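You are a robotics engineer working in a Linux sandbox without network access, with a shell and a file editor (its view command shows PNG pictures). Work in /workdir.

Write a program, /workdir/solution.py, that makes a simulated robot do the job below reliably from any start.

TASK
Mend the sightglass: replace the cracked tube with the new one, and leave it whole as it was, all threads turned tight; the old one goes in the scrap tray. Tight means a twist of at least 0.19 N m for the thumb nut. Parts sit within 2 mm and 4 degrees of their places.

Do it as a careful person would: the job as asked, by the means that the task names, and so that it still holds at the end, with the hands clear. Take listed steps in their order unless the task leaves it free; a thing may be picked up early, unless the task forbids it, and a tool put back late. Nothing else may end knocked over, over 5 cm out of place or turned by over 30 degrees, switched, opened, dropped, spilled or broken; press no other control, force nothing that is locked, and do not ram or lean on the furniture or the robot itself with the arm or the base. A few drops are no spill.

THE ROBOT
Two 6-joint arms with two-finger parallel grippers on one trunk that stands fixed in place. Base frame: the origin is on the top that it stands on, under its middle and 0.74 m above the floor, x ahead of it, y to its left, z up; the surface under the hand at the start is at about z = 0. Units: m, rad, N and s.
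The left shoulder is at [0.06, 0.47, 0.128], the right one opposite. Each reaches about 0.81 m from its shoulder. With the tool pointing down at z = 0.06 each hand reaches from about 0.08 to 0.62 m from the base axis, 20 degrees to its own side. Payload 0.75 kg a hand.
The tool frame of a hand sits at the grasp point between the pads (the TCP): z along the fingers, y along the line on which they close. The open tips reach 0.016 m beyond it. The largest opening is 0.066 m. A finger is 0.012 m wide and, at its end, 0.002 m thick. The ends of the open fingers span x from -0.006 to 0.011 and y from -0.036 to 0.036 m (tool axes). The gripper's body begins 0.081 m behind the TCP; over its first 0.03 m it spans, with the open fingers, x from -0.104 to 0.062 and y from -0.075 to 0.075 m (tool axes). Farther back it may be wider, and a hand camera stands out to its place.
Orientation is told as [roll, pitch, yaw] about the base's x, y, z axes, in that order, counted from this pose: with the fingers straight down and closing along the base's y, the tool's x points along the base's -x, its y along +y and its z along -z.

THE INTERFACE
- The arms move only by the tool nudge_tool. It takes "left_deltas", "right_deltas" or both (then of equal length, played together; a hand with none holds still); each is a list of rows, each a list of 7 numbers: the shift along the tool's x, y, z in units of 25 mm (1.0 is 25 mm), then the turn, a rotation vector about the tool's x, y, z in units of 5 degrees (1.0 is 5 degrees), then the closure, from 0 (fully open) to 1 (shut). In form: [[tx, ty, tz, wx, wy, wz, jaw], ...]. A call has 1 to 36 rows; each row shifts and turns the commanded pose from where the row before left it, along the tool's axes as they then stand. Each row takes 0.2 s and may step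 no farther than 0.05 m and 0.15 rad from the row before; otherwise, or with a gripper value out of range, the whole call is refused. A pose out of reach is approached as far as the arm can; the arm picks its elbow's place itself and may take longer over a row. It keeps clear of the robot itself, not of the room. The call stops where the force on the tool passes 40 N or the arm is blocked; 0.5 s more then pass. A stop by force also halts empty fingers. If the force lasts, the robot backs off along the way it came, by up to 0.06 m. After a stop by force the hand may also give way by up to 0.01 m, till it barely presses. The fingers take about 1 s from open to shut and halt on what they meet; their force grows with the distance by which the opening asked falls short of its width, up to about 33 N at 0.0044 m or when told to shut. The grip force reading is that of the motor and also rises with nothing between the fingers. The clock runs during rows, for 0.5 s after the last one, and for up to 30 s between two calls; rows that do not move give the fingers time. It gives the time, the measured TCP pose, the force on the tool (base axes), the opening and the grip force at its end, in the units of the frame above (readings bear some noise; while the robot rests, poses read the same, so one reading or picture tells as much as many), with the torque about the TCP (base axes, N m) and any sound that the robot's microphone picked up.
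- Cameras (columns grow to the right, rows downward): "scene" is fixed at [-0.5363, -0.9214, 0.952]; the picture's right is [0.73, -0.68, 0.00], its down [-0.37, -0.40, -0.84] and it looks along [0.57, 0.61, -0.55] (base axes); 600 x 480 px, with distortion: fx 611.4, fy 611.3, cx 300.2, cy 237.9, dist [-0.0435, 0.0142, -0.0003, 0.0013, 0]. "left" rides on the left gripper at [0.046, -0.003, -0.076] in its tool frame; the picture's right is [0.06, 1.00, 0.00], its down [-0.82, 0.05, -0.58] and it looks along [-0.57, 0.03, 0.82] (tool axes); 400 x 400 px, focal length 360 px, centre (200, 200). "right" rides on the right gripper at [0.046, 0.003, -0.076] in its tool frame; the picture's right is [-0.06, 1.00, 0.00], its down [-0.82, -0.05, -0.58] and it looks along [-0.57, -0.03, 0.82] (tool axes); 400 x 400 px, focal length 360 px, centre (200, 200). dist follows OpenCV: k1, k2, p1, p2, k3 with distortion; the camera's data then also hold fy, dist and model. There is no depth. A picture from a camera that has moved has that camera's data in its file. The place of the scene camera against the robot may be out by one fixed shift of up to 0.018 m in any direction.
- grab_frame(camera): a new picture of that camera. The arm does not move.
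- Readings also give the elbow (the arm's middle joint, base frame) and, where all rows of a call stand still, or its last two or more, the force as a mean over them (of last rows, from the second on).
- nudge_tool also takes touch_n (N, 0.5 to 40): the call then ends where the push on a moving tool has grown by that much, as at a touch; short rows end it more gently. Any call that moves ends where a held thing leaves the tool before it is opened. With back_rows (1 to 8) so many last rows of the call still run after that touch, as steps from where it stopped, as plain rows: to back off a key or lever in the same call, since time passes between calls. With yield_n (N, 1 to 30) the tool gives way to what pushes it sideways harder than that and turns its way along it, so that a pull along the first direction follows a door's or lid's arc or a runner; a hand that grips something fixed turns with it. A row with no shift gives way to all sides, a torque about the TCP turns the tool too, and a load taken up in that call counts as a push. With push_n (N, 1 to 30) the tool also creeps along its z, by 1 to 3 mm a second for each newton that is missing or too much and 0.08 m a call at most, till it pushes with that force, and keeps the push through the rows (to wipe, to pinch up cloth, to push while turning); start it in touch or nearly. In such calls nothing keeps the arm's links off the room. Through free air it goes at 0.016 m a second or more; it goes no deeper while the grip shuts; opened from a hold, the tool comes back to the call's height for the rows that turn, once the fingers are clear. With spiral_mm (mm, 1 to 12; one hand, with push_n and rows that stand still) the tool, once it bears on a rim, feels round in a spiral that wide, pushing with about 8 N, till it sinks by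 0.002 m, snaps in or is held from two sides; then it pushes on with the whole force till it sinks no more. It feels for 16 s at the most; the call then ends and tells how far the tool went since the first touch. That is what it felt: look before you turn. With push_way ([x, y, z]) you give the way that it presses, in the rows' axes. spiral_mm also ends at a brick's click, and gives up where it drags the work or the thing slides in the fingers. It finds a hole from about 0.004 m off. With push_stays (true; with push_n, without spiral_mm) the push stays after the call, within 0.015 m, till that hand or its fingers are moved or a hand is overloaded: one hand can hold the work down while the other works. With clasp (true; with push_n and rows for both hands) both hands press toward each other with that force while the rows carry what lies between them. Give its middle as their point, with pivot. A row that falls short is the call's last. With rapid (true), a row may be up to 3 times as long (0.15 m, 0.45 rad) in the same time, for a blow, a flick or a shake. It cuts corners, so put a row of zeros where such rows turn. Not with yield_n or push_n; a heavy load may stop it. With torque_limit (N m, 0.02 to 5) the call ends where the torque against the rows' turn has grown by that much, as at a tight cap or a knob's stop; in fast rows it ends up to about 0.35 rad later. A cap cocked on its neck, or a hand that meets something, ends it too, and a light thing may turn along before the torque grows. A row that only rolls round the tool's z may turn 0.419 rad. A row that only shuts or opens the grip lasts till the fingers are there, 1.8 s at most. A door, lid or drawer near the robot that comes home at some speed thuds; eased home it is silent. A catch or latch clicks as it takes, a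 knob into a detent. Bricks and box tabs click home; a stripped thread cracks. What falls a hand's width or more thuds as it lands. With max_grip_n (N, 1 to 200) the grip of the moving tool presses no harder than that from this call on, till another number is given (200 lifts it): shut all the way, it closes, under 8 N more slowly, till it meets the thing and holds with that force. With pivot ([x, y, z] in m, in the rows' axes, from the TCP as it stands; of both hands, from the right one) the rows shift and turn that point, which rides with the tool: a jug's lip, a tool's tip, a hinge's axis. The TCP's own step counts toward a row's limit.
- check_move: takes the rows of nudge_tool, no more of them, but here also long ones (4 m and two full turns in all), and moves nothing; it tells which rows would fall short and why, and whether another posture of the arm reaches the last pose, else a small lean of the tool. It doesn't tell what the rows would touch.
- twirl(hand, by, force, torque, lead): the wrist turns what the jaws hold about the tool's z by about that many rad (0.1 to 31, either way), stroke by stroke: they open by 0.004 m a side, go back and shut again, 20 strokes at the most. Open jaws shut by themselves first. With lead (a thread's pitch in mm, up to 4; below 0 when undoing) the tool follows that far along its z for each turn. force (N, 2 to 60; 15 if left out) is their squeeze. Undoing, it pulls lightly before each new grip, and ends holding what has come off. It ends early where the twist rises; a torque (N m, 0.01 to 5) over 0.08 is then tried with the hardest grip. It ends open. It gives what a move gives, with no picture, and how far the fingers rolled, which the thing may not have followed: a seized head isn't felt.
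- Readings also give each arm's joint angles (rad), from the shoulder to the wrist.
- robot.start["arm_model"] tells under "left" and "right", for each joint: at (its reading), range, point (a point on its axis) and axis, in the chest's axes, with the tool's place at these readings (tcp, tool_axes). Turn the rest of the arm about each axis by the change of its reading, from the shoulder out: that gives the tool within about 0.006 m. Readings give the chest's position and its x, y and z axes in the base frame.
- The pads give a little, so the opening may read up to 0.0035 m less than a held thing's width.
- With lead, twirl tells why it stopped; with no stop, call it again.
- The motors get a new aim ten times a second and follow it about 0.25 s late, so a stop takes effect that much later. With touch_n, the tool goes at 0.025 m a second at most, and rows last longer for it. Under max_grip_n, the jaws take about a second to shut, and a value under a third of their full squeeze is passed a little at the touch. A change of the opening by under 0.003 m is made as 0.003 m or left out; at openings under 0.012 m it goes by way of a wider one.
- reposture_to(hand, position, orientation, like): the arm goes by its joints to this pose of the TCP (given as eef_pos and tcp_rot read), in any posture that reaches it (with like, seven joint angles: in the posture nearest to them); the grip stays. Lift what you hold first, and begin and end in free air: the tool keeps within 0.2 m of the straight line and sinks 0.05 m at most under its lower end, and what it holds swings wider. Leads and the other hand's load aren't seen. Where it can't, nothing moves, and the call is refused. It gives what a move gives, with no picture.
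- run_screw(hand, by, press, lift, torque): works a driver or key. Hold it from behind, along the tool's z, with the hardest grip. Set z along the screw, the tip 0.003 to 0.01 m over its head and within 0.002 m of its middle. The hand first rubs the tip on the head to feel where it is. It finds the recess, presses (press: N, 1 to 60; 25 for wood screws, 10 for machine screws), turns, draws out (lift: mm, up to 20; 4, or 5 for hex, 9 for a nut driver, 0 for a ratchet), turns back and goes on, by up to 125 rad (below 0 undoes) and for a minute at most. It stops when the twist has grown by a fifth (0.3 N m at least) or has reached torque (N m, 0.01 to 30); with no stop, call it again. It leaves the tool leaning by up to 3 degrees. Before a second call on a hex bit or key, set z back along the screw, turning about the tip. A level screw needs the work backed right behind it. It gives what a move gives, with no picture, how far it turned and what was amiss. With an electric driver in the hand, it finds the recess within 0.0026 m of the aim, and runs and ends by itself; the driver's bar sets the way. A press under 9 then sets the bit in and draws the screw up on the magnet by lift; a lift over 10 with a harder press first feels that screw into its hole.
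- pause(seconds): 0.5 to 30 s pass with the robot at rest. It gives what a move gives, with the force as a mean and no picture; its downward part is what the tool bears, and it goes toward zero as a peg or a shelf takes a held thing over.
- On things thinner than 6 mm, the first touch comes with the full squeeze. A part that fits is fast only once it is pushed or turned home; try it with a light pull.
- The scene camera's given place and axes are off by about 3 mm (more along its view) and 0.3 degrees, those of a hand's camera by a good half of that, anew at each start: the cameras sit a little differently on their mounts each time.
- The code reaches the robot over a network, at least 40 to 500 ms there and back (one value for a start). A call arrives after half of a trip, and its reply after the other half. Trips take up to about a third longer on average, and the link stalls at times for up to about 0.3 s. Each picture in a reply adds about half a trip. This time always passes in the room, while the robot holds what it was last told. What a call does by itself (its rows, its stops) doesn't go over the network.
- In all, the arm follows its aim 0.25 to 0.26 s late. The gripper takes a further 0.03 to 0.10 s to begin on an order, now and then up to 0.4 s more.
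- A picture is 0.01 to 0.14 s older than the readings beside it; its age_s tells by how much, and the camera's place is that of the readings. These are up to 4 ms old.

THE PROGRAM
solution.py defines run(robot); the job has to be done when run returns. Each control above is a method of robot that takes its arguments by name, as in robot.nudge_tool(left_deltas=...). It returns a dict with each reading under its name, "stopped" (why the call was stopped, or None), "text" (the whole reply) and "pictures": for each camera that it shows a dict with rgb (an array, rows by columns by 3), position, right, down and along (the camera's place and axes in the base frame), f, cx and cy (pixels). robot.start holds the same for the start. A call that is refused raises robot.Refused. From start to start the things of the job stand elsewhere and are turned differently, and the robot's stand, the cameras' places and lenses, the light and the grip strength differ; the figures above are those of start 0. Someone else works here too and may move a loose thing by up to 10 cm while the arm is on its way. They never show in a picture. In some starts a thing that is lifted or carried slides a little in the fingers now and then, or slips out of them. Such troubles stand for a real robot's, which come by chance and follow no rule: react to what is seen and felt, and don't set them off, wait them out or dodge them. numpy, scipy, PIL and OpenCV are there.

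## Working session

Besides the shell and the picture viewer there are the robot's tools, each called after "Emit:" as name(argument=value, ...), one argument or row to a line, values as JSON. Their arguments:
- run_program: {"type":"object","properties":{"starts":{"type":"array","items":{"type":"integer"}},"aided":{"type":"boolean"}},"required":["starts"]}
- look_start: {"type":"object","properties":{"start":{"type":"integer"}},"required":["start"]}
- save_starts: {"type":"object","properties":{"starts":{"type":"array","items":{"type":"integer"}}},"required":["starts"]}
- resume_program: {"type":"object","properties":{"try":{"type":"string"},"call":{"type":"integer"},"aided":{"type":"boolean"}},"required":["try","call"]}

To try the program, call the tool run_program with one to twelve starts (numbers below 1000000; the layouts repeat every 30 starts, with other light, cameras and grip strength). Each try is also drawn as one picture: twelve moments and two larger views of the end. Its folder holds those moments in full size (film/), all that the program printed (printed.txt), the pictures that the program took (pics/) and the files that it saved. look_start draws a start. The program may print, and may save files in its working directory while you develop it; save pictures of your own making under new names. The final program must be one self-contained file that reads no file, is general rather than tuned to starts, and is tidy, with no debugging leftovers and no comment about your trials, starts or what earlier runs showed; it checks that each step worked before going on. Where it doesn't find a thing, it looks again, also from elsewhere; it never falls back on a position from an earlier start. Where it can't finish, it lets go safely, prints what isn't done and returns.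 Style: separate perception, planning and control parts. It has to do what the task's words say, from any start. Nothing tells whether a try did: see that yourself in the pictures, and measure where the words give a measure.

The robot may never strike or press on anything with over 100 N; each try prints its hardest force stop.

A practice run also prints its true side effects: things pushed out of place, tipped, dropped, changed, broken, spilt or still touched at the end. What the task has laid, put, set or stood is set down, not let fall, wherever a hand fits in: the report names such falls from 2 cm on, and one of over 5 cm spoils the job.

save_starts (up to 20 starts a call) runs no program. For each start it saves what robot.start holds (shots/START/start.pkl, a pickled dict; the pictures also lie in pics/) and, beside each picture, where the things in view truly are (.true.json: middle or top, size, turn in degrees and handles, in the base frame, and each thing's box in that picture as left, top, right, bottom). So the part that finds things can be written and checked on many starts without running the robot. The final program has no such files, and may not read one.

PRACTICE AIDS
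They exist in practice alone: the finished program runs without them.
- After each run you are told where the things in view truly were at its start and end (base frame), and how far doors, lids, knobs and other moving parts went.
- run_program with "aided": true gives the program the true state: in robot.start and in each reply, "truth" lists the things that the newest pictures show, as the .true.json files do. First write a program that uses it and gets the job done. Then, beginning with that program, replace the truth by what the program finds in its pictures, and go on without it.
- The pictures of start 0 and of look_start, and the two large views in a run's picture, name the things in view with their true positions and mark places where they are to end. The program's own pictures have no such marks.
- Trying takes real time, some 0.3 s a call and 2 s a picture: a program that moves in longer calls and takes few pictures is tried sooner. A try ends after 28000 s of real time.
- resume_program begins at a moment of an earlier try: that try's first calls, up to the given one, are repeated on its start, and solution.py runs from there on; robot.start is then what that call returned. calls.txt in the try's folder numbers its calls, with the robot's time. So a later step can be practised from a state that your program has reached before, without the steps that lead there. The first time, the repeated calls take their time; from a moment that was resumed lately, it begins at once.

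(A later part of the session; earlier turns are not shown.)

```bash
cd /workdir; f(){ awk -F'[][]' -v a=$2 -v b=$3 '$2>=a && $2<=b' runs/$1/say.txt | grep -v "  fit find\|locate" | cut -c1-215; echo; }; f 170_start276 495 531; f 170_start276 600 631; f 170_start287 530 560; f 170_start365 765 792
```

```text
[499]   hold upper seal [-0.89  0.33 -0.47  0.21 -0.1   0.  ] 
[499]   fit sight b:0.68/138 new_tub:0.71/204 view[ 0.45 -0.11 -0.24  0.04  0.06  0.07] body[ 0.42 -0.72  0.76 -0.07 -0.07  0.  ]
[504] descend  True t911 p [145.41 126.75 162.08] yaw-30 miss [ 0.3   0.22 -0.69 -0.14 -0.13 -0.19] w6.9 Fz2 Tz-0.01 TRUE [0.121, 0.11] foot 0.14 tilt 180
[510] press  True t920 p [145.33 126.01 154.2 ] yaw-30 miss [ 0.22 -0.51  5.43 -0.34 -0.01 -0.13] w6.9 Fz16 Tz0.01 TRUE [0.121, 0.109] foot 0.132 tilt 179
[510] insert   t920 p [145.33 126.01 154.2 ] yaw-30  w6.9 Fz16 Tz0.01 TRUE [0.121, 0.109] foot 0.132 tilt 179
[513] release   t924 p [146.02 127.29 187.86] yaw-30  w21.9 Fz-7 Tz-0.02 
[518]   fit sight b:0.66/281 new_tub:0.77/143 upper_s:0.76/206 view[ 0.35 -0.05  0.01  0.06 -0.02  0.03] body[ 0.24 -0.01 -3.22  0.11 -0.02 -0.  ]
[524] descend  True t940 p [131.74 111.21 163.49] yaw-0 miss [ 0.32  0.73 -0.98  0.2   0.06  0.01] w39.8 Fz-7 Tz0.00 
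[529] press  True t948 p [130.64 110.37 157.52] yaw0 miss [-0.78 -0.11  3.05 -0.09  0.19  0.13] w40.2 Fz15 Tz0.04 
[530] press_seal_home   t949 p [130.9  111.5  184.72] yaw0  w39.8 Fz-6 Tz0.04 
[531]   fit sight b:0.66/283 new_tub:0.74/142 upper_s:0.76/198 view[ 0.28 -0.01  0.47  0.08 -0.04  0.02] body[ 0.68 -1.83 -0.28  0.05 -0.26 -0.  ]
[531] CENTRE sees_seated upper seal [  0.68  -1.83 128.72] 0.76/198 handz 184.7 Fz-6 TRUE [0.12, 0.108] foot 0.129 tilt 180
[531] NOTE seated upper seal False 0.76 TRUE [0.12, 0.108] foot 0.129 tilt 180

[602] descend  True t1053 p [158.09 282.04  21.81] yaw15 miss [-0.15  0.54 -0.89  0.09  0.18 -0.31] w22.2 Fz5 Tz-0.03 
[603] grasp ['upper seal'] True t1054 p [157.9  282.38  20.98] yaw15  w6.9 Fz9 Tz0.01 TRUE [0.15, 0.261] foot 0.0 tilt 180
[608]   hold upper seal [-0.05  0.31 -0.07  0.22 -0.19 -0.  ] 
[608]   fit sight b:0.65/137 new_tub:0.71/188 view[ 0.48 -0.06 -0.53  0.03  0.05  0.08] body[ 0.31 -0.61  0.83 -0.03 -0.02  0.  ]
[617] descend  True t1077 p [144.63 125.26 163.98] yaw-30 miss [-0.28 -1.28  1.3  -0.57  0.14 -0.47] w6.9 Fz2 Tz-0.01 TRUE [0.12, 0.108] foot 0.142 tilt 179
[627] press  True t1092 p [144.75 124.49 150.35] yaw-30 miss [-0.16 -2.04  1.67 -0.42  0.2   0.03] w6.9 Fz15 Tz-0.03 TRUE [0.12, 0.108] foot 0.129 tilt 179
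[627] insert   t1092 p [144.75 124.49 150.35] yaw-30  w6.9 Fz15 Tz-0.03 TRUE [0.12, 0.108] foot 0.129 tilt 179
[630] release   t1096 p [144.73 124.87 184.5 ] yaw-30  w21.9 Fz-6 Tz0.00 
[631]   fit sight b:0.68/172 new_tub:0.73/141 upper_s:0.81/168 view[ 0.65  0.46  0.18 -0.03 -0.07 -0.05] body[ 0.33 -2.22 -0.51 -0.13 -0.09  0.  ]
[631] CENTRE sees_seated upper seal [  0.33  -2.22 128.49] 0.81/168 handz 184.5 Fz-6 TRUE [0.12, 0.107] foot 0.129 tilt 180
[631] NOTE seated upper seal False 0.81 TRUE [0.12, 0.107] foot 0.129 tilt 180

[535] descend  True t865 p [-80.05 307.82  22.39] yaw-60 miss [-0.19  0.13 -1.17  0.22 -0.05 -0.31] w22.1 Fz6 Tz-0.04 
[536] grasp ['upper seal'] True t866 p [-79.94 308.26  21.58] yaw-60  w7.0 Fz12 Tz0.05 TRUE [-0.1, 0.302] foot 0.0 tilt 180
[541]   hold upper seal [ 0.43  0.31 -0.12  0.29 -0.21 -0.  ] 
[541]   fit sight b:0.69/110 new_tub:0.76/164 view[-0.11 -0.02  0.19  0.02 -0.01 -0.01] body[ 0.05 -0.58  1.   -0.15  0.03 -0.  ]
[547] descend  True t884 p [186.09 124.63 162.39] yaw-30 miss [ 0.27  0.41  0.57  0.2   0.22 -0.22] w7.0 Fz-6 Tz0.04 TRUE [0.171, 0.11] foot 0.141 tilt 179
[556] press  True t895 p [185.73 121.79 150.31] yaw-30 miss [-0.1  -2.43  2.49 -0.14 -0.23 -0.09] w7.0 Fz8 Tz-0.04 TRUE [0.17, 0.107] foot 0.129 tilt 178
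[556] insert   t895 p [185.73 121.79 150.31] yaw-30  w7.0 Fz8 Tz-0.04 TRUE [0.17, 0.107] foot 0.129 tilt 178
[559] release   t899 p [184.83 120.74 184.97] yaw-30  w21.9 Fz-5 Tz0.05 
[560]   fit sight b:0.65/158 new_tub:0.73/107 upper_s:0.82/170 view[ 0.26  0.26  0.11 -0.01 -0.01 -0.08] body[-0.1  -2.16 -0.08 -0.06 -0.1  -0.  ]
[560] CENTRE sees_seated upper seal [ -0.1   -2.16 128.92] 0.82/170 handz 185.0 Fz-5 TRUE [0.17, 0.108] foot 0.129 tilt 180
[560] NOTE seated upper seal False 0.82 TRUE [0.17, 0.108] foot 0.129 tilt 180

[766] descend  True t1326 p [172.13  86.25 163.2 ] yaw-150 miss [-0.16 -0.56  0.71 -0.36  0.02 -0.03] w5.7 Fz-2 Tz-0.02 TRUE [0.17, 0.109] foot 0.141 tilt 179
[773] press  True t1336 p [172.31  86.3  153.27] yaw-150 miss [ 0.03 -0.51  4.78 -0.04 -0.1   0.02] w5.7 Fz11 Tz0.01 TRUE [0.17, 0.109] foot 0.131 tilt 178
[773] insert   t1336 p [172.31  86.3  153.27] yaw-150  w5.7 Fz11 Tz0.01 TRUE [0.17, 0.109] foot 0.131 tilt 178
[776] release   t1340 p [171.2   86.86 187.27] yaw-150  w21.8 Fz-5 Tz0.02 
[781]   fit sight b:0.69/263 new_tub:0.79/152 upper_s:0.82/208 view[-0.02 -0.23  0.42 -0.08  0.02  0.  ] body[ 0.31 -0.91 -2.08 -0.04  0.02 -0.  ]
[784] descend  True t1351 p [165.06 107.4  162.99] yaw-120 miss [ 0.33  0.12 -1.02  0.23  0.03  0.21] w39.8 Fz0 Tz-0.04 
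[790] press  True t1359 p [164.55 107.08 156.47] yaw-120 miss [-0.18 -0.2   2.46 -0.04 -0.09  0.  ] w39.8 Fz17 Tz0.00 
[791] press_seal_home   t1361 p [165.26 107.96 185.58] yaw-120  w39.8 Fz-5 Tz0.01 
[792]   fit sight b:0.70/254 new_tub:0.78/147 upper_s:0.83/205 view[ 0.31 -0.12  0.29 -0.06  0.07  0.02] body[ 0.47 -1.76  0.11 -0.1   0.04  0.  ]
[792] CENTRE sees_seated upper seal [  0.47  -1.76 129.11] 0.83/205 handz 185.6 Fz-5 TRUE [0.171, 0.108] foot 0.129 tilt 180
[792] NOTE seated upper seal False 0.83 TRUE [0.171, 0.108] foot 0.129 tilt 180
```

```bash
cd /workdir && for d in runs/16[3-9]_* runs/170_*; do [ -f $d/say.txt ] && awk -v d=${d#runs/} '/insert  /{y=$0} /CENTRE sees_seated upper seal|CENTRE _ss upper seal/{match(y,/yaw-?[0-9]+/); yy=substr(y,RSTART,RLENGTH); match($0,/seal \[[^]]*\]/); print d,yy,substr($0,RSTART+5,RLENGTH-5)}' $d/say.txt; done | awk '{gsub(/[][]/," "); printf "%s %s %.1f %.1f (%.1f) z%.0f\n",$1,$2,$3,$4,sqrt($3*$3+$4*$4),$5}' | sort -k2,2 -s | awk '{printf "%s %s %s,%s %s %s | ",substr($1,1,3) substr($1,10),$2,$3,$4,$5,$6; if(NR%4==0)print ""}'
```

```text
167276 -0.01 -0.5,128.5 (128.5) z0 | 167292 -0.2 -1.3,128.8 (128.8) z0 | 167289 -0.37 -2.4,129.3 (129.4) z0 | 167288 -0.4 -1.3,128.9 (128.9) z0 | 
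167290 -0.4 0.1,129.2 (129.2) z0 | 167290 -0.43 -0.1,129.0 (129.0) z0 | 167292 -0.67 0.3,129.0 (129.0) z0 | 167287 -1.28 0.7,129.8 (129.8) z0 | 
167276 0.02 -0.6,128.5 (128.5) z0 | 167293 0.15 -1.4,128.7 (128.7) z0 | 167287 0.36 -0.6,128.8 (128.8) z0 | 167286 0.46 0.6,128.9 (128.9) z0 | 
167289 0.75 0.5,128.8 (128.8) z0 | 166365 0.88 -2.4,128.8 (128.8) z0 | 167285 1.19 -0.8,128.6 (128.6) z0 | 167285 1.31 -0.6,128.5 (128.5) z0 | 
167286 1.45 -1.1,129.0 (129.0) z0 | 168292 yaw-135 -0.0,-2.2 (2.3) z129 | 168292 yaw-135 -0.6,-1.3 (1.4) z129 | 168292 yaw-135 -0.8,-1.7 (1.9) z129 | 
167276 yaw-15 2.2,-1.4 (2.6) z129 | 167291 yaw-15 0.3,-0.1 (0.3) z129 | 167293 yaw-15 0.1,0.6 (0.6) z129 | 168276 yaw-15 0.3,-0.6 (0.6) z129 | 
168276 yaw-15 -0.1,-0.4 (0.4) z129 | 168276 yaw-15 -1.6,-0.2 (1.7) z129 | 168285 yaw-15 0.2,-0.3 (0.4) z129 | 168285 yaw-15 -0.0,0.8 (0.8) z129 | 
168285 yaw-15 -0.3,1.7 (1.7) z129 | 168287 yaw-15 0.7,-0.6 (0.9) z129 | 168287 yaw-15 1.5,-0.4 (1.5) z129 | 168287 yaw-15 1.4,0.1 (1.4) z129 | 
168288 yaw-15 -0.3,2.3 (2.3) z129 | 168288 yaw-15 -0.4,2.2 (2.2) z129 | 168288 yaw-15 0.4,1.9 (1.9) z129 | 168289 yaw-15 0.8,2.8 (2.9) z129 | 
168289 yaw-15 2.0,2.3 (3.1) z129 | 168291 yaw-15 1.5,2.0 (2.4) z129 | 168360 yaw-15 -1.0,-1.4 (1.7) z129 | 168360 yaw-15 -0.1,-0.3 (0.3) z129 | 
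168365 yaw-15 -0.2,1.0 (1.0) z129 | 168365 yaw-15 0.1,1.5 (1.5) z129 | 168365 yaw-15 1.6,2.0 (2.6) z128 | 163363 yaw-150 -0.6,-1.0 (1.1) z129 | 
163365 yaw-150 -0.2,-0.7 (0.7) z130 | 163366 yaw-150 -0.2,0.2 (0.3) z129 | 163367 yaw-150 -0.3,-0.6 (0.7) z129 | 167292 yaw-150 0.4,-0.4 (0.6) z129 | 
167292 yaw-150 -0.5,1.5 (1.6) z129 | 167292 yaw-150 -0.9,1.3 (1.6) z129 | 168287 yaw-150 -1.2,-2.0 (2.3) z129 | 168288 yaw-150 -0.3,-0.5 (0.6) z129 | 
168288 yaw-150 -0.9,-0.3 (0.9) z129 | 168288 yaw-150 -0.7,-0.1 (0.7) z129 | 168288 yaw-150 -0.3,-1.1 (1.1) z129 | 168289 yaw-150 0.9,0.4 (1.0) z129 | 
168292 yaw-150 -1.0,-0.5 (1.1) z129 | 169288 yaw-150 0.5,-1.2 (1.3) z129 | 169365 yaw-150 -0.4,-0.5 (0.6) z129 | 170287 yaw-150 0.2,-0.0 (0.3) z129 | 
170288 yaw-150 0.3,-1.0 (1.1) z129 | 170288 yaw-150 0.4,-1.0 (1.1) z129 | 170292 yaw-150 -0.5,0.1 (0.5) z129 | 170292 yaw-150 -0.3,-0.0 (0.4) z129 | 
170365 yaw-150 0.8,-0.5 (0.9) z129 | 170365 yaw-150 0.5,0.6 (0.8) z129 | 170365 yaw-150 0.2,-1.5 (1.5) z129 | 170365 yaw-150 0.5,-1.8 (1.8) z129 | 
167291 yaw-16 -0.1,0.6 (0.6) z129 | 168291 yaw-16 1.2,2.3 (2.6) z129 | 168360 yaw-16 -0.1,-0.5 (0.5) z129 | 163297 yaw-30 0.9,-0.8 (1.2) z129 | 
163298 yaw-30 -0.1,-1.0 (1.0) z129 | 163299 yaw-30 0.4,0.5 (0.7) z129 | 163360 yaw-30 0.0,-1.0 (1.0) z129 | 163361 yaw-30 0.9,-0.7 (1.1) z129 | 
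163362 yaw-30 -0.3,-0.5 (0.6) z129 | 163364 yaw-30 0.1,-0.3 (0.4) z129 | 163368 yaw-30 0.3,0.5 (0.6) z129 | 165360 yaw-30 0.9,-0.3 (0.9) z129 | 
167276 yaw-30 0.9,-0.2 (0.9) z129 | 167276 yaw-30 0.3,-1.0 (1.0) z128 | 167285 yaw-30 0.6,0.7 (0.9) z129 | 167285 yaw-30 -0.0,-0.4 (0.4) z129 | 
167285 yaw-30 0.1,-0.4 (0.4) z129 | 167286 yaw-30 -0.7,0.0 (0.7) z129 | 167286 yaw-30 -0.4,0.3 (0.6) z129 | 167286 yaw-30 -0.2,-1.0 (1.0) z128 | 
167287 yaw-30 0.7,0.8 (1.0) z129 | 167287 yaw-30 0.5,0.4 (0.7) z129 | 167287 yaw-30 0.9,1.1 (1.5) z129 | 167289 yaw-30 0.6,-1.2 (1.3) z129 | 
167289 yaw-30 0.8,-1.3 (1.5) z129 | 167289 yaw-30 0.8,-1.7 (1.9) z128 | 167290 yaw-30 0.8,-0.3 (0.8) z129 | 167290 yaw-30 1.0,-0.1 (1.0) z129 | 
167290 yaw-30 0.7,-0.9 (1.1) z129 | 167291 yaw-30 0.3,0.6 (0.7) z129 | 167291 yaw-30 0.6,-0.1 (0.6) z129 | 167291 yaw-30 -0.1,-1.1 (1.1) z129 | 
167293 yaw-30 0.3,0.0 (0.3) z129 | 167293 yaw-30 0.8,-0.7 (1.1) z129 | 167293 yaw-30 1.6,-0.9 (1.9) z129 | 168276 yaw-30 1.2,-1.0 (1.6) z129 | 
168276 yaw-30 0.7,0.8 (1.1) z129 | 168276 yaw-30 1.2,0.4 (1.3) z129 | 168276 yaw-30 0.1,-0.6 (0.6) z129 | 168276 yaw-30 0.9,0.8 (1.2) z129 | 
168285 yaw-30 0.7,0.4 (0.8) z129 | 168285 yaw-30 0.9,-0.3 (1.0) z129 | 168285 yaw-30 0.9,0.9 (1.3) z129 | 168285 yaw-30 0.4,-0.0 (0.4) z129 | 
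168285 yaw-30 0.0,-1.4 (1.4) z129 | 168286 yaw-30 0.2,0.3 (0.4) z129 | 168286 yaw-30 -0.4,5.0 (5.0) z131 | 168286 yaw-30 0.6,-0.3 (0.7) z127 | 
168286 yaw-30 -2.5,4.0 (4.7) z131 | 168287 yaw-30 0.4,-0.8 (0.9) z129 | 168287 yaw-30 0.3,0.4 (0.5) z129 | 168287 yaw-30 -1.7,-1.2 (2.1) z129 | 
168288 yaw-30 -0.5,0.5 (0.7) z129 | 168289 yaw-30 0.8,1.4 (1.6) z128 | 168289 yaw-30 0.9,1.4 (1.7) z129 | 168291 yaw-30 0.1,1.0 (1.0) z129 | 
168291 yaw-30 2.5,0.1 (2.5) z129 | 168291 yaw-30 -0.2,-0.1 (0.2) z129 | 168291 yaw-30 0.3,-0.2 (0.4) z129 | 168292 yaw-30 0.6,0.9 (1.1) z129 | 
168292 yaw-30 3.0,1.5 (3.3) z129 | 168292 yaw-30 1.9,1.5 (2.4) z129 | 168292 yaw-30 -0.1,1.7 (1.7) z129 | 168360 yaw-30 -0.5,-1.2 (1.3) z129 | 
168360 yaw-30 0.1,0.8 (0.8) z129 | 168360 yaw-30 -0.0,2.0 (2.0) z129 | 168360 yaw-30 0.7,2.0 (2.1) z129 | 168360 yaw-30 0.7,1.9 (2.0) z129 | 
168365 yaw-30 -0.1,-1.1 (1.1) z129 | 169276 yaw-30 0.5,-0.7 (0.8) z129 | 169286 yaw-30 0.5,0.4 (0.7) z129 | 169286 yaw-30 -0.1,0.5 (0.5) z129 | 
169287 yaw-30 0.1,0.3 (0.3) z129 | 169289 yaw-30 -0.6,0.0 (0.6) z129 | 169291 yaw-30 0.6,-0.5 (0.8) z129 | 169292 yaw-30 0.3,-1.2 (1.3) z129 | 
169293 yaw-30 0.6,0.1 (0.6) z129 | 169360 yaw-30 0.0,0.1 (0.1) z129 | 170276 yaw-30 0.5,-1.2 (1.3) z129 | 170276 yaw-30 0.7,-1.8 (2.0) z129 | 
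170276 yaw-30 0.3,-2.2 (2.2) z128 | 170276 yaw-30 0.3,-0.8 (0.9) z129 | 170276 yaw-30 0.7,0.9 (1.1) z129 | 170276 yaw-30 1.6,0.5 (1.6) z129 | 
170287 yaw-30 1.5,0.1 (1.5) z129 | 170287 yaw-30 -0.1,-2.2 (2.2) z129 | 170287 yaw-30 0.1,-0.1 (0.2) z129 | 170287 yaw-30 0.1,0.3 (0.3) z129 | 
170289 yaw-30 0.5,-0.3 (0.6) z129 | 170291 yaw-30 0.5,0.2 (0.6) z129 | 170291 yaw-30 0.3,0.2 (0.4) z129 | 170360 yaw-30 -0.1,0.0 (0.1) z129 | 
170360 yaw-30 0.1,0.3 (0.3) z129 | 170360 yaw-30 0.3,0.2 (0.4) z129 | 170360 yaw-30 -0.5,-0.1 (0.5) z129 | 170365 yaw-30 0.2,-1.1 (1.1) z129 | 
168287 yaw-31 0.9,-0.4 (1.0) z129 | 169287 yaw0 0.4,0.8 (0.9) z129 | 169360 yaw0 -0.0,-0.1 (0.1) z129 | 169289 yaw75 0.6,-0.7 (0.9) z129 | 
169293 yaw75 -0.5,-0.8 (0.9) z129 | 
```

```bash
cd /workdir; wc -l src/*; cat src/70_job.py
```

```text
   201 src/10_geometry.py
   225 src/20_parts.py
   258 src/30_perception.py
   251 src/35_finding.py
   216 src/40_planning.py
   377 src/50_arm.py
   584 src/60_skills.py
   297 src/70_job.py
  2409 total


# --------------------------------------------------------------------------------------
# The job
# --------------------------------------------------------------------------------------

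class Job:
    """The left hand takes the glass apart and rebuilds it; the right one scraps the old tube."""

    # Looks at the glass: turn of the hand, its height, and how far back it stands.
    NEAR_LOOKS = [(0.6, 0.29, 0.05), (1.4, 0.25, 0.035), (0.6, 0.22, 0.02), (-0.3, 0.27, 0.045),
                  (-1.2, 0.24, 0.03), (0.0, 0.215, 0.015), (1.0, 0.27, 0.06), (-0.7, 0.25, 0.05)]
    FAR_LOOKS = [(0.0, 0.28, 0.14), (0.5, 0.24, 0.12), (-0.5, 0.24, 0.12), (0.0, 0.2, 0.11),
                 (0.9, 0.24, 0.11), (0.25, 0.26, 0.19), (-0.25, 0.22, 0.18), (-0.9, 0.24, 0.11)]

    def __init__(self, robot):
        self.robot = robot
        hands = Hand(robot, "left"), Hand(robot, "right")
        self.bench = Bench(hands)
        self.left, self.right = (Worker(hand, self.bench) for hand in hands)
        self.glass = self.old_tube = self.new_tube = self.tray = None
        self.spots = {}

    def steps(self):
        return [self.find_glass, self.survey_bench, self.take_nuts_off, self.take_flange_off,
                self.take_seal_off, self.take_tube_out, self.put_tube_in, self.put_seal_on,
                self.put_flange_on, self.put_nuts_on, self.tighten_nuts, self.scrap_tube]

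    # ---- finding things

    def scene(self):
        """A view from the fixed camera, brought into line with the glass once that is known."""
        view = View(self.robot.grab_frame(camera="scene")["pictures"]["scene"],
                    spread=spread(0.012, 0.3 * DEG))
        if self.glass:
            expected, bodies = view.T, self.glass.bodies()
            align_roughly(view, bodies, view, 25)
            fit([view], bodies, 2.0, {view: expected})
        view.spread = None
        return view

    def overviews(self, bearings=(-125, -70, -15), radius=0.13):
        """Views of the table from high above the left arm's base."""
        hand = self.left.hand
        for bearing in np.array(bearings) * DEG:
            place = hand.chain.points[0] * (1, 1, 0) + radius * direction(bearing) + (0, 0, 0.31)
            self.left.travel(pointing_down(place, bearing))
            yield hand.view()

    def first_views(self):
        yield self.scene()
        self.left.withdraw()
        yield self.scene()
        yield from self.overviews((-70, -100, -45), 0.22)

    def find_glass(self):
        for worker in (self.left, self.right):
            worker.hand.find_mount(self.robot.start["pictures"][worker.hand.side])
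        if self.right.hand.T[1, 3] > -0.35:
            self.right.withdraw()
        calibration = self.left.hand.calibration
        for view in self.first_views():
            for guess in glass_guesses(view):
                if self.left.calibrate(guess, OLD_TUBE, self.NEAR_LOOKS, 6):
                    calibration.anchor = calibration.stand()
                    self.glass = Glass(calibration.anchor)
                    self.old_tube = self.glass.tube
                    self.bench.things += self.glass.bodies()
                    return
                calibration.restart(guess)
        raise Unfinished("the sight glass is not to be found")

    def survey_bench(self):
        bench, left = self.bench, self.left
        scenes, views = [self.scene()], list(self.overviews())
        scenes.append(self.scene())
        for find in (find_leaflet, find_tray):
            found = find([scenes[-1], *views], bench.things)
            found = found or find([self.scene(), *self.overviews((-40, -90), 0.2)], bench.things)
            bench.things += [found] if found else []
        bell = find_bell([*views, *scenes], bench.things)
        bench.things += [bell] if bell else []
        self.tray = next((thing for thing in bench.things if thing.shape is TRAY), None)
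        middle = np.array([0.15, 0.25, 0])
        self.new_tube = tube = Part("new tube", NEW_TUBE, pose(middle))
        places = bench.free_places(tube, middle, (0.3, 0.35), 0.003)
        tube.T = (surest(find_on_table(views, NEW_TUBE, places, bench.things), 0.4) or tube).T
        left.seek(tube)
        bench.things.append(tube)
        bench.bare_within = bare_table(scenes + views, bench.things, self.glass.stand.T[:3, 3])
        self.plan_parking()

    # ---- moving parts

    def free_spot(self, hand, part):
        """A place on the table for a part; the right hand has to reach the old tube there."""
        stand = self.glass.stand
        if part is self.old_tube:
            taker, near = self.right.hand, (self.tray or stand).T[:3, 3]
        else:
            taker, near = hand, hand.chain.points[0] + 0.25 * direction(hand.bearing(stand.T))
        return parking_spot(self.bench, hand, taker, part, near)

    def spot_for(self, hand, part):
        """The place that is planned for a part, or a new one if that is not free."""
        spot = self.spots.get(part)
        if spot is None or self.bench.clearance(apply(spot, part.shape.hull()), part) < 0.012:
            self.spots[part] = self.free_spot(hand, part)
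        return self.spots[part]

    def plan_parking(self):
        """Choose places for the parts that come off, the most demanding first."""
        glass, things = self.glass, self.bench.things
        for part in (glass.tube, glass.flange, glass.upper_seal, *glass.nuts):
            self.spots[part] = self.free_spot(self.left.hand, part)
            things.append(Body(part.shape, self.spots[part]))
        del things[-len(self.spots):]

    def fetch(self, worker, part):
        glass = self.glass
        if part not in glass.seated:
            worker.take_from_table(part)
        elif part.shape is NUT and np.linalg.norm(gap(part.T, glass.home(part))[:3]) < 3 * MM:
            worker.unscrew(glass, part)
        elif part.shape is FLANGE:
            worker.take_from_glass(glass, part, glass.rod_yaws, 0.021)
        elif part.shape is UPPER_SEAL:
            worker.take_seal_off(glass)
        elif part.shape is NUT:
            worker.take_from_glass(glass, part, ANY_YAW, 0.01)
        else:
            worker.take_tube_out(glass, part, self.spot_for(worker.hand, part))

    def transfer(self, worker, part, put):
        """Fetch a part and put it somewhere; begin again if it slips away or is held aslant."""
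        for _ in range(6):
            try:
                self.fetch(worker, part)
                if part.upturned:
                    self.spots[part] = turning_spot(self.bench, worker.hand, part)
                    self.put_on_table(worker)
                    worker.turn_over(part)
                elif part is self.old_tube or tilt(part.hold) < 10 * DEG:
                    return put()
                else:
                    self.put_on_table(worker)
            except Dropped:
                worker.back_off(part)
                if worker is self.right and self.sees_tube_in_tray():
                    return
                if worker is self.right or not worker.sees_on_glass(self.glass, part):
                    worker.seek(part)
        raise Unfinished(f"the {part.name} keeps slipping from the fingers")

    def put_on_table(self, worker):
        """Stand what a hand holds on its planned place, or else on any that is free."""
        part = worker.hand.load
        for _ in range(12):
            spot = self.spot_for(worker.hand, part)
            del self.spots[part]
            with suppress(Unreachable):
                if worker.set_down(worker.hover(spot)[0]):
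                    return
            self.bench.rule_out(spot)
        raise Unfinished(f"the {part.name} cannot be put down")

    def park(self, part):
        """Take a part out of the glass and stand it on the table."""
        self.transfer(self.left, part, lambda: self.put_on_table(self.left))

    def fit_in(self, part, yaws=ANY_YAW):
        """Put a part where it belongs in the glass; if it does not sit there, take it out again."""
        glass, left = self.glass, self.left

        def put():
            if part.shape is NUT:
                return left.screw_on(glass)
            left.insert(glass, yaws)
            if part.shape is NEW_TUBE:
                left.centre_tube(glass)
            left.release()

        for _ in range(4):
            self.transfer(left, part, put)
            glass.add(part)
            if part.shape is UPPER_SEAL and part.T[2, 3] > glass.home(part)[2, 3] + 2.5 * MM:
                left.press_seal_home(glass)
            if left.sees_seated(glass, part):
                return
            if part.shape is UPPER_SEAL:
                self.park(part)
                left.true_up(glass)
        raise Unfinished(f"the {part.name} does not sit right")

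    # ---- the steps

    def take_nuts_off(self):
        for nut in self.glass.nuts:
            self.park(nut)

    def take_flange_off(self):
        self.park(self.glass.flange)

    def take_seal_off(self):
        self.park(self.glass.upper_seal)

    def take_tube_out(self):
        self.park(self.old_tube)

    def put_tube_in(self):
        self.glass.tube = self.new_tube
        self.fit_in(self.new_tube, self.glass.rod_yaws)
        self.left.true_up(self.glass)

    def put_seal_on(self):
        self.fit_in(self.glass.upper_seal)

    def put_flange_on(self):
        self.fit_in(self.glass.flange, self.glass.rod_yaws)

    def put_nuts_on(self):
        for nut in self.glass.nuts:
            self.fit_in(nut)

    def tighten_nuts(self):
        glass, left = self.glass, self.left
        for _ in range(10):
            if all([left.tighten(glass, nut, 120 * DEG) for nut in glass.nuts]):
                left.withdraw()
                return
        raise Unfinished("the thumb nuts do not come tight")

    def sees_tube_in_tray(self):
        """Find the tray anew with the right hand's camera; True if the cracked tube is in it."""
        bench = self.bench
        centre = self.tray.T[:3, 3] if self.tray else self.old_tube.T[:3, 3] - (0, 0.15, 0)
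        bench.things = bench.without(self.tray)
        for view, _ in self.right.roam(centre, 0.26, 0.15):
            self.tray = find_tray([view], bench.things)
            if self.tray:
                bench.things.append(self.tray)
                return holds_amber(view, self.tray)
        raise Unfinished("the scrap tray is not to be found")

    def put_in_tray(self):
        """Put the held tube into the tray, or beside it if the tray is no longer where it was."""
        right, tube = self.right, self.old_tube
        goal, view = right.hover(raised(self.tray.T, TRAY_FLOOR), [self.tray])
        tray = Body(TRAY, self.tray.T, spread((4 * MM, 4 * MM, MM), (0, 0, 2 * DEG)))
        view.mask(tube)
        fit([view], [tray], 8.0)
        if tray.support > 0.4 and right.set_down(goal):
            return
        self.put_on_table(right)

    def scrap_tube(self):
        glass, right, tube = self.glass, self.right, self.old_tube
        if not right.calibrate(glass.stand.T, NEW_TUBE, self.FAR_LOOKS, 4):
            raise Unfinished("the right hand does not find the sight glass")
        right.hand.calibration.anchor = glass.stand.T
        for _ in range(4):
            if self.sees_tube_in_tray():
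                right.withdraw()
                return
            self.transfer(right, tube, self.put_in_tray)
        raise Unfinished("the cracked tube is not in the scrap tray")

    # ---- giving up

    def let_go(self):
        """Stand what the hands still hold on the table, and take the hands away."""
        troubles = Unfinished, Dropped, self.robot.Refused
        for worker in (self.left, self.right):
            hand = worker.hand
            with suppress(*troubles):
                if hand.load:
                    self.put_on_table(worker)
            with suppress(*troubles):
                if hand.load:
                    worker.set_down_here()
                elif hand.jaw == 1:
                    hand.grip(JAW_TRAVEL / 2)
                worker.withdraw()


def run(robot):
    job = Job(robot)
    steps = job.steps()
    try:
        while steps:
            steps[0]()
            steps.pop(0)
        print("The sight glass is mended and the cracked tube is in the scrap tray.")
    except (Unfinished, robot.Refused) as reason:
        print(f"Stopped: {reason}.")
        print("Not done:", ", ".join(step.__name__.replace("_", " ") for step in steps))
        job.let_go()
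```

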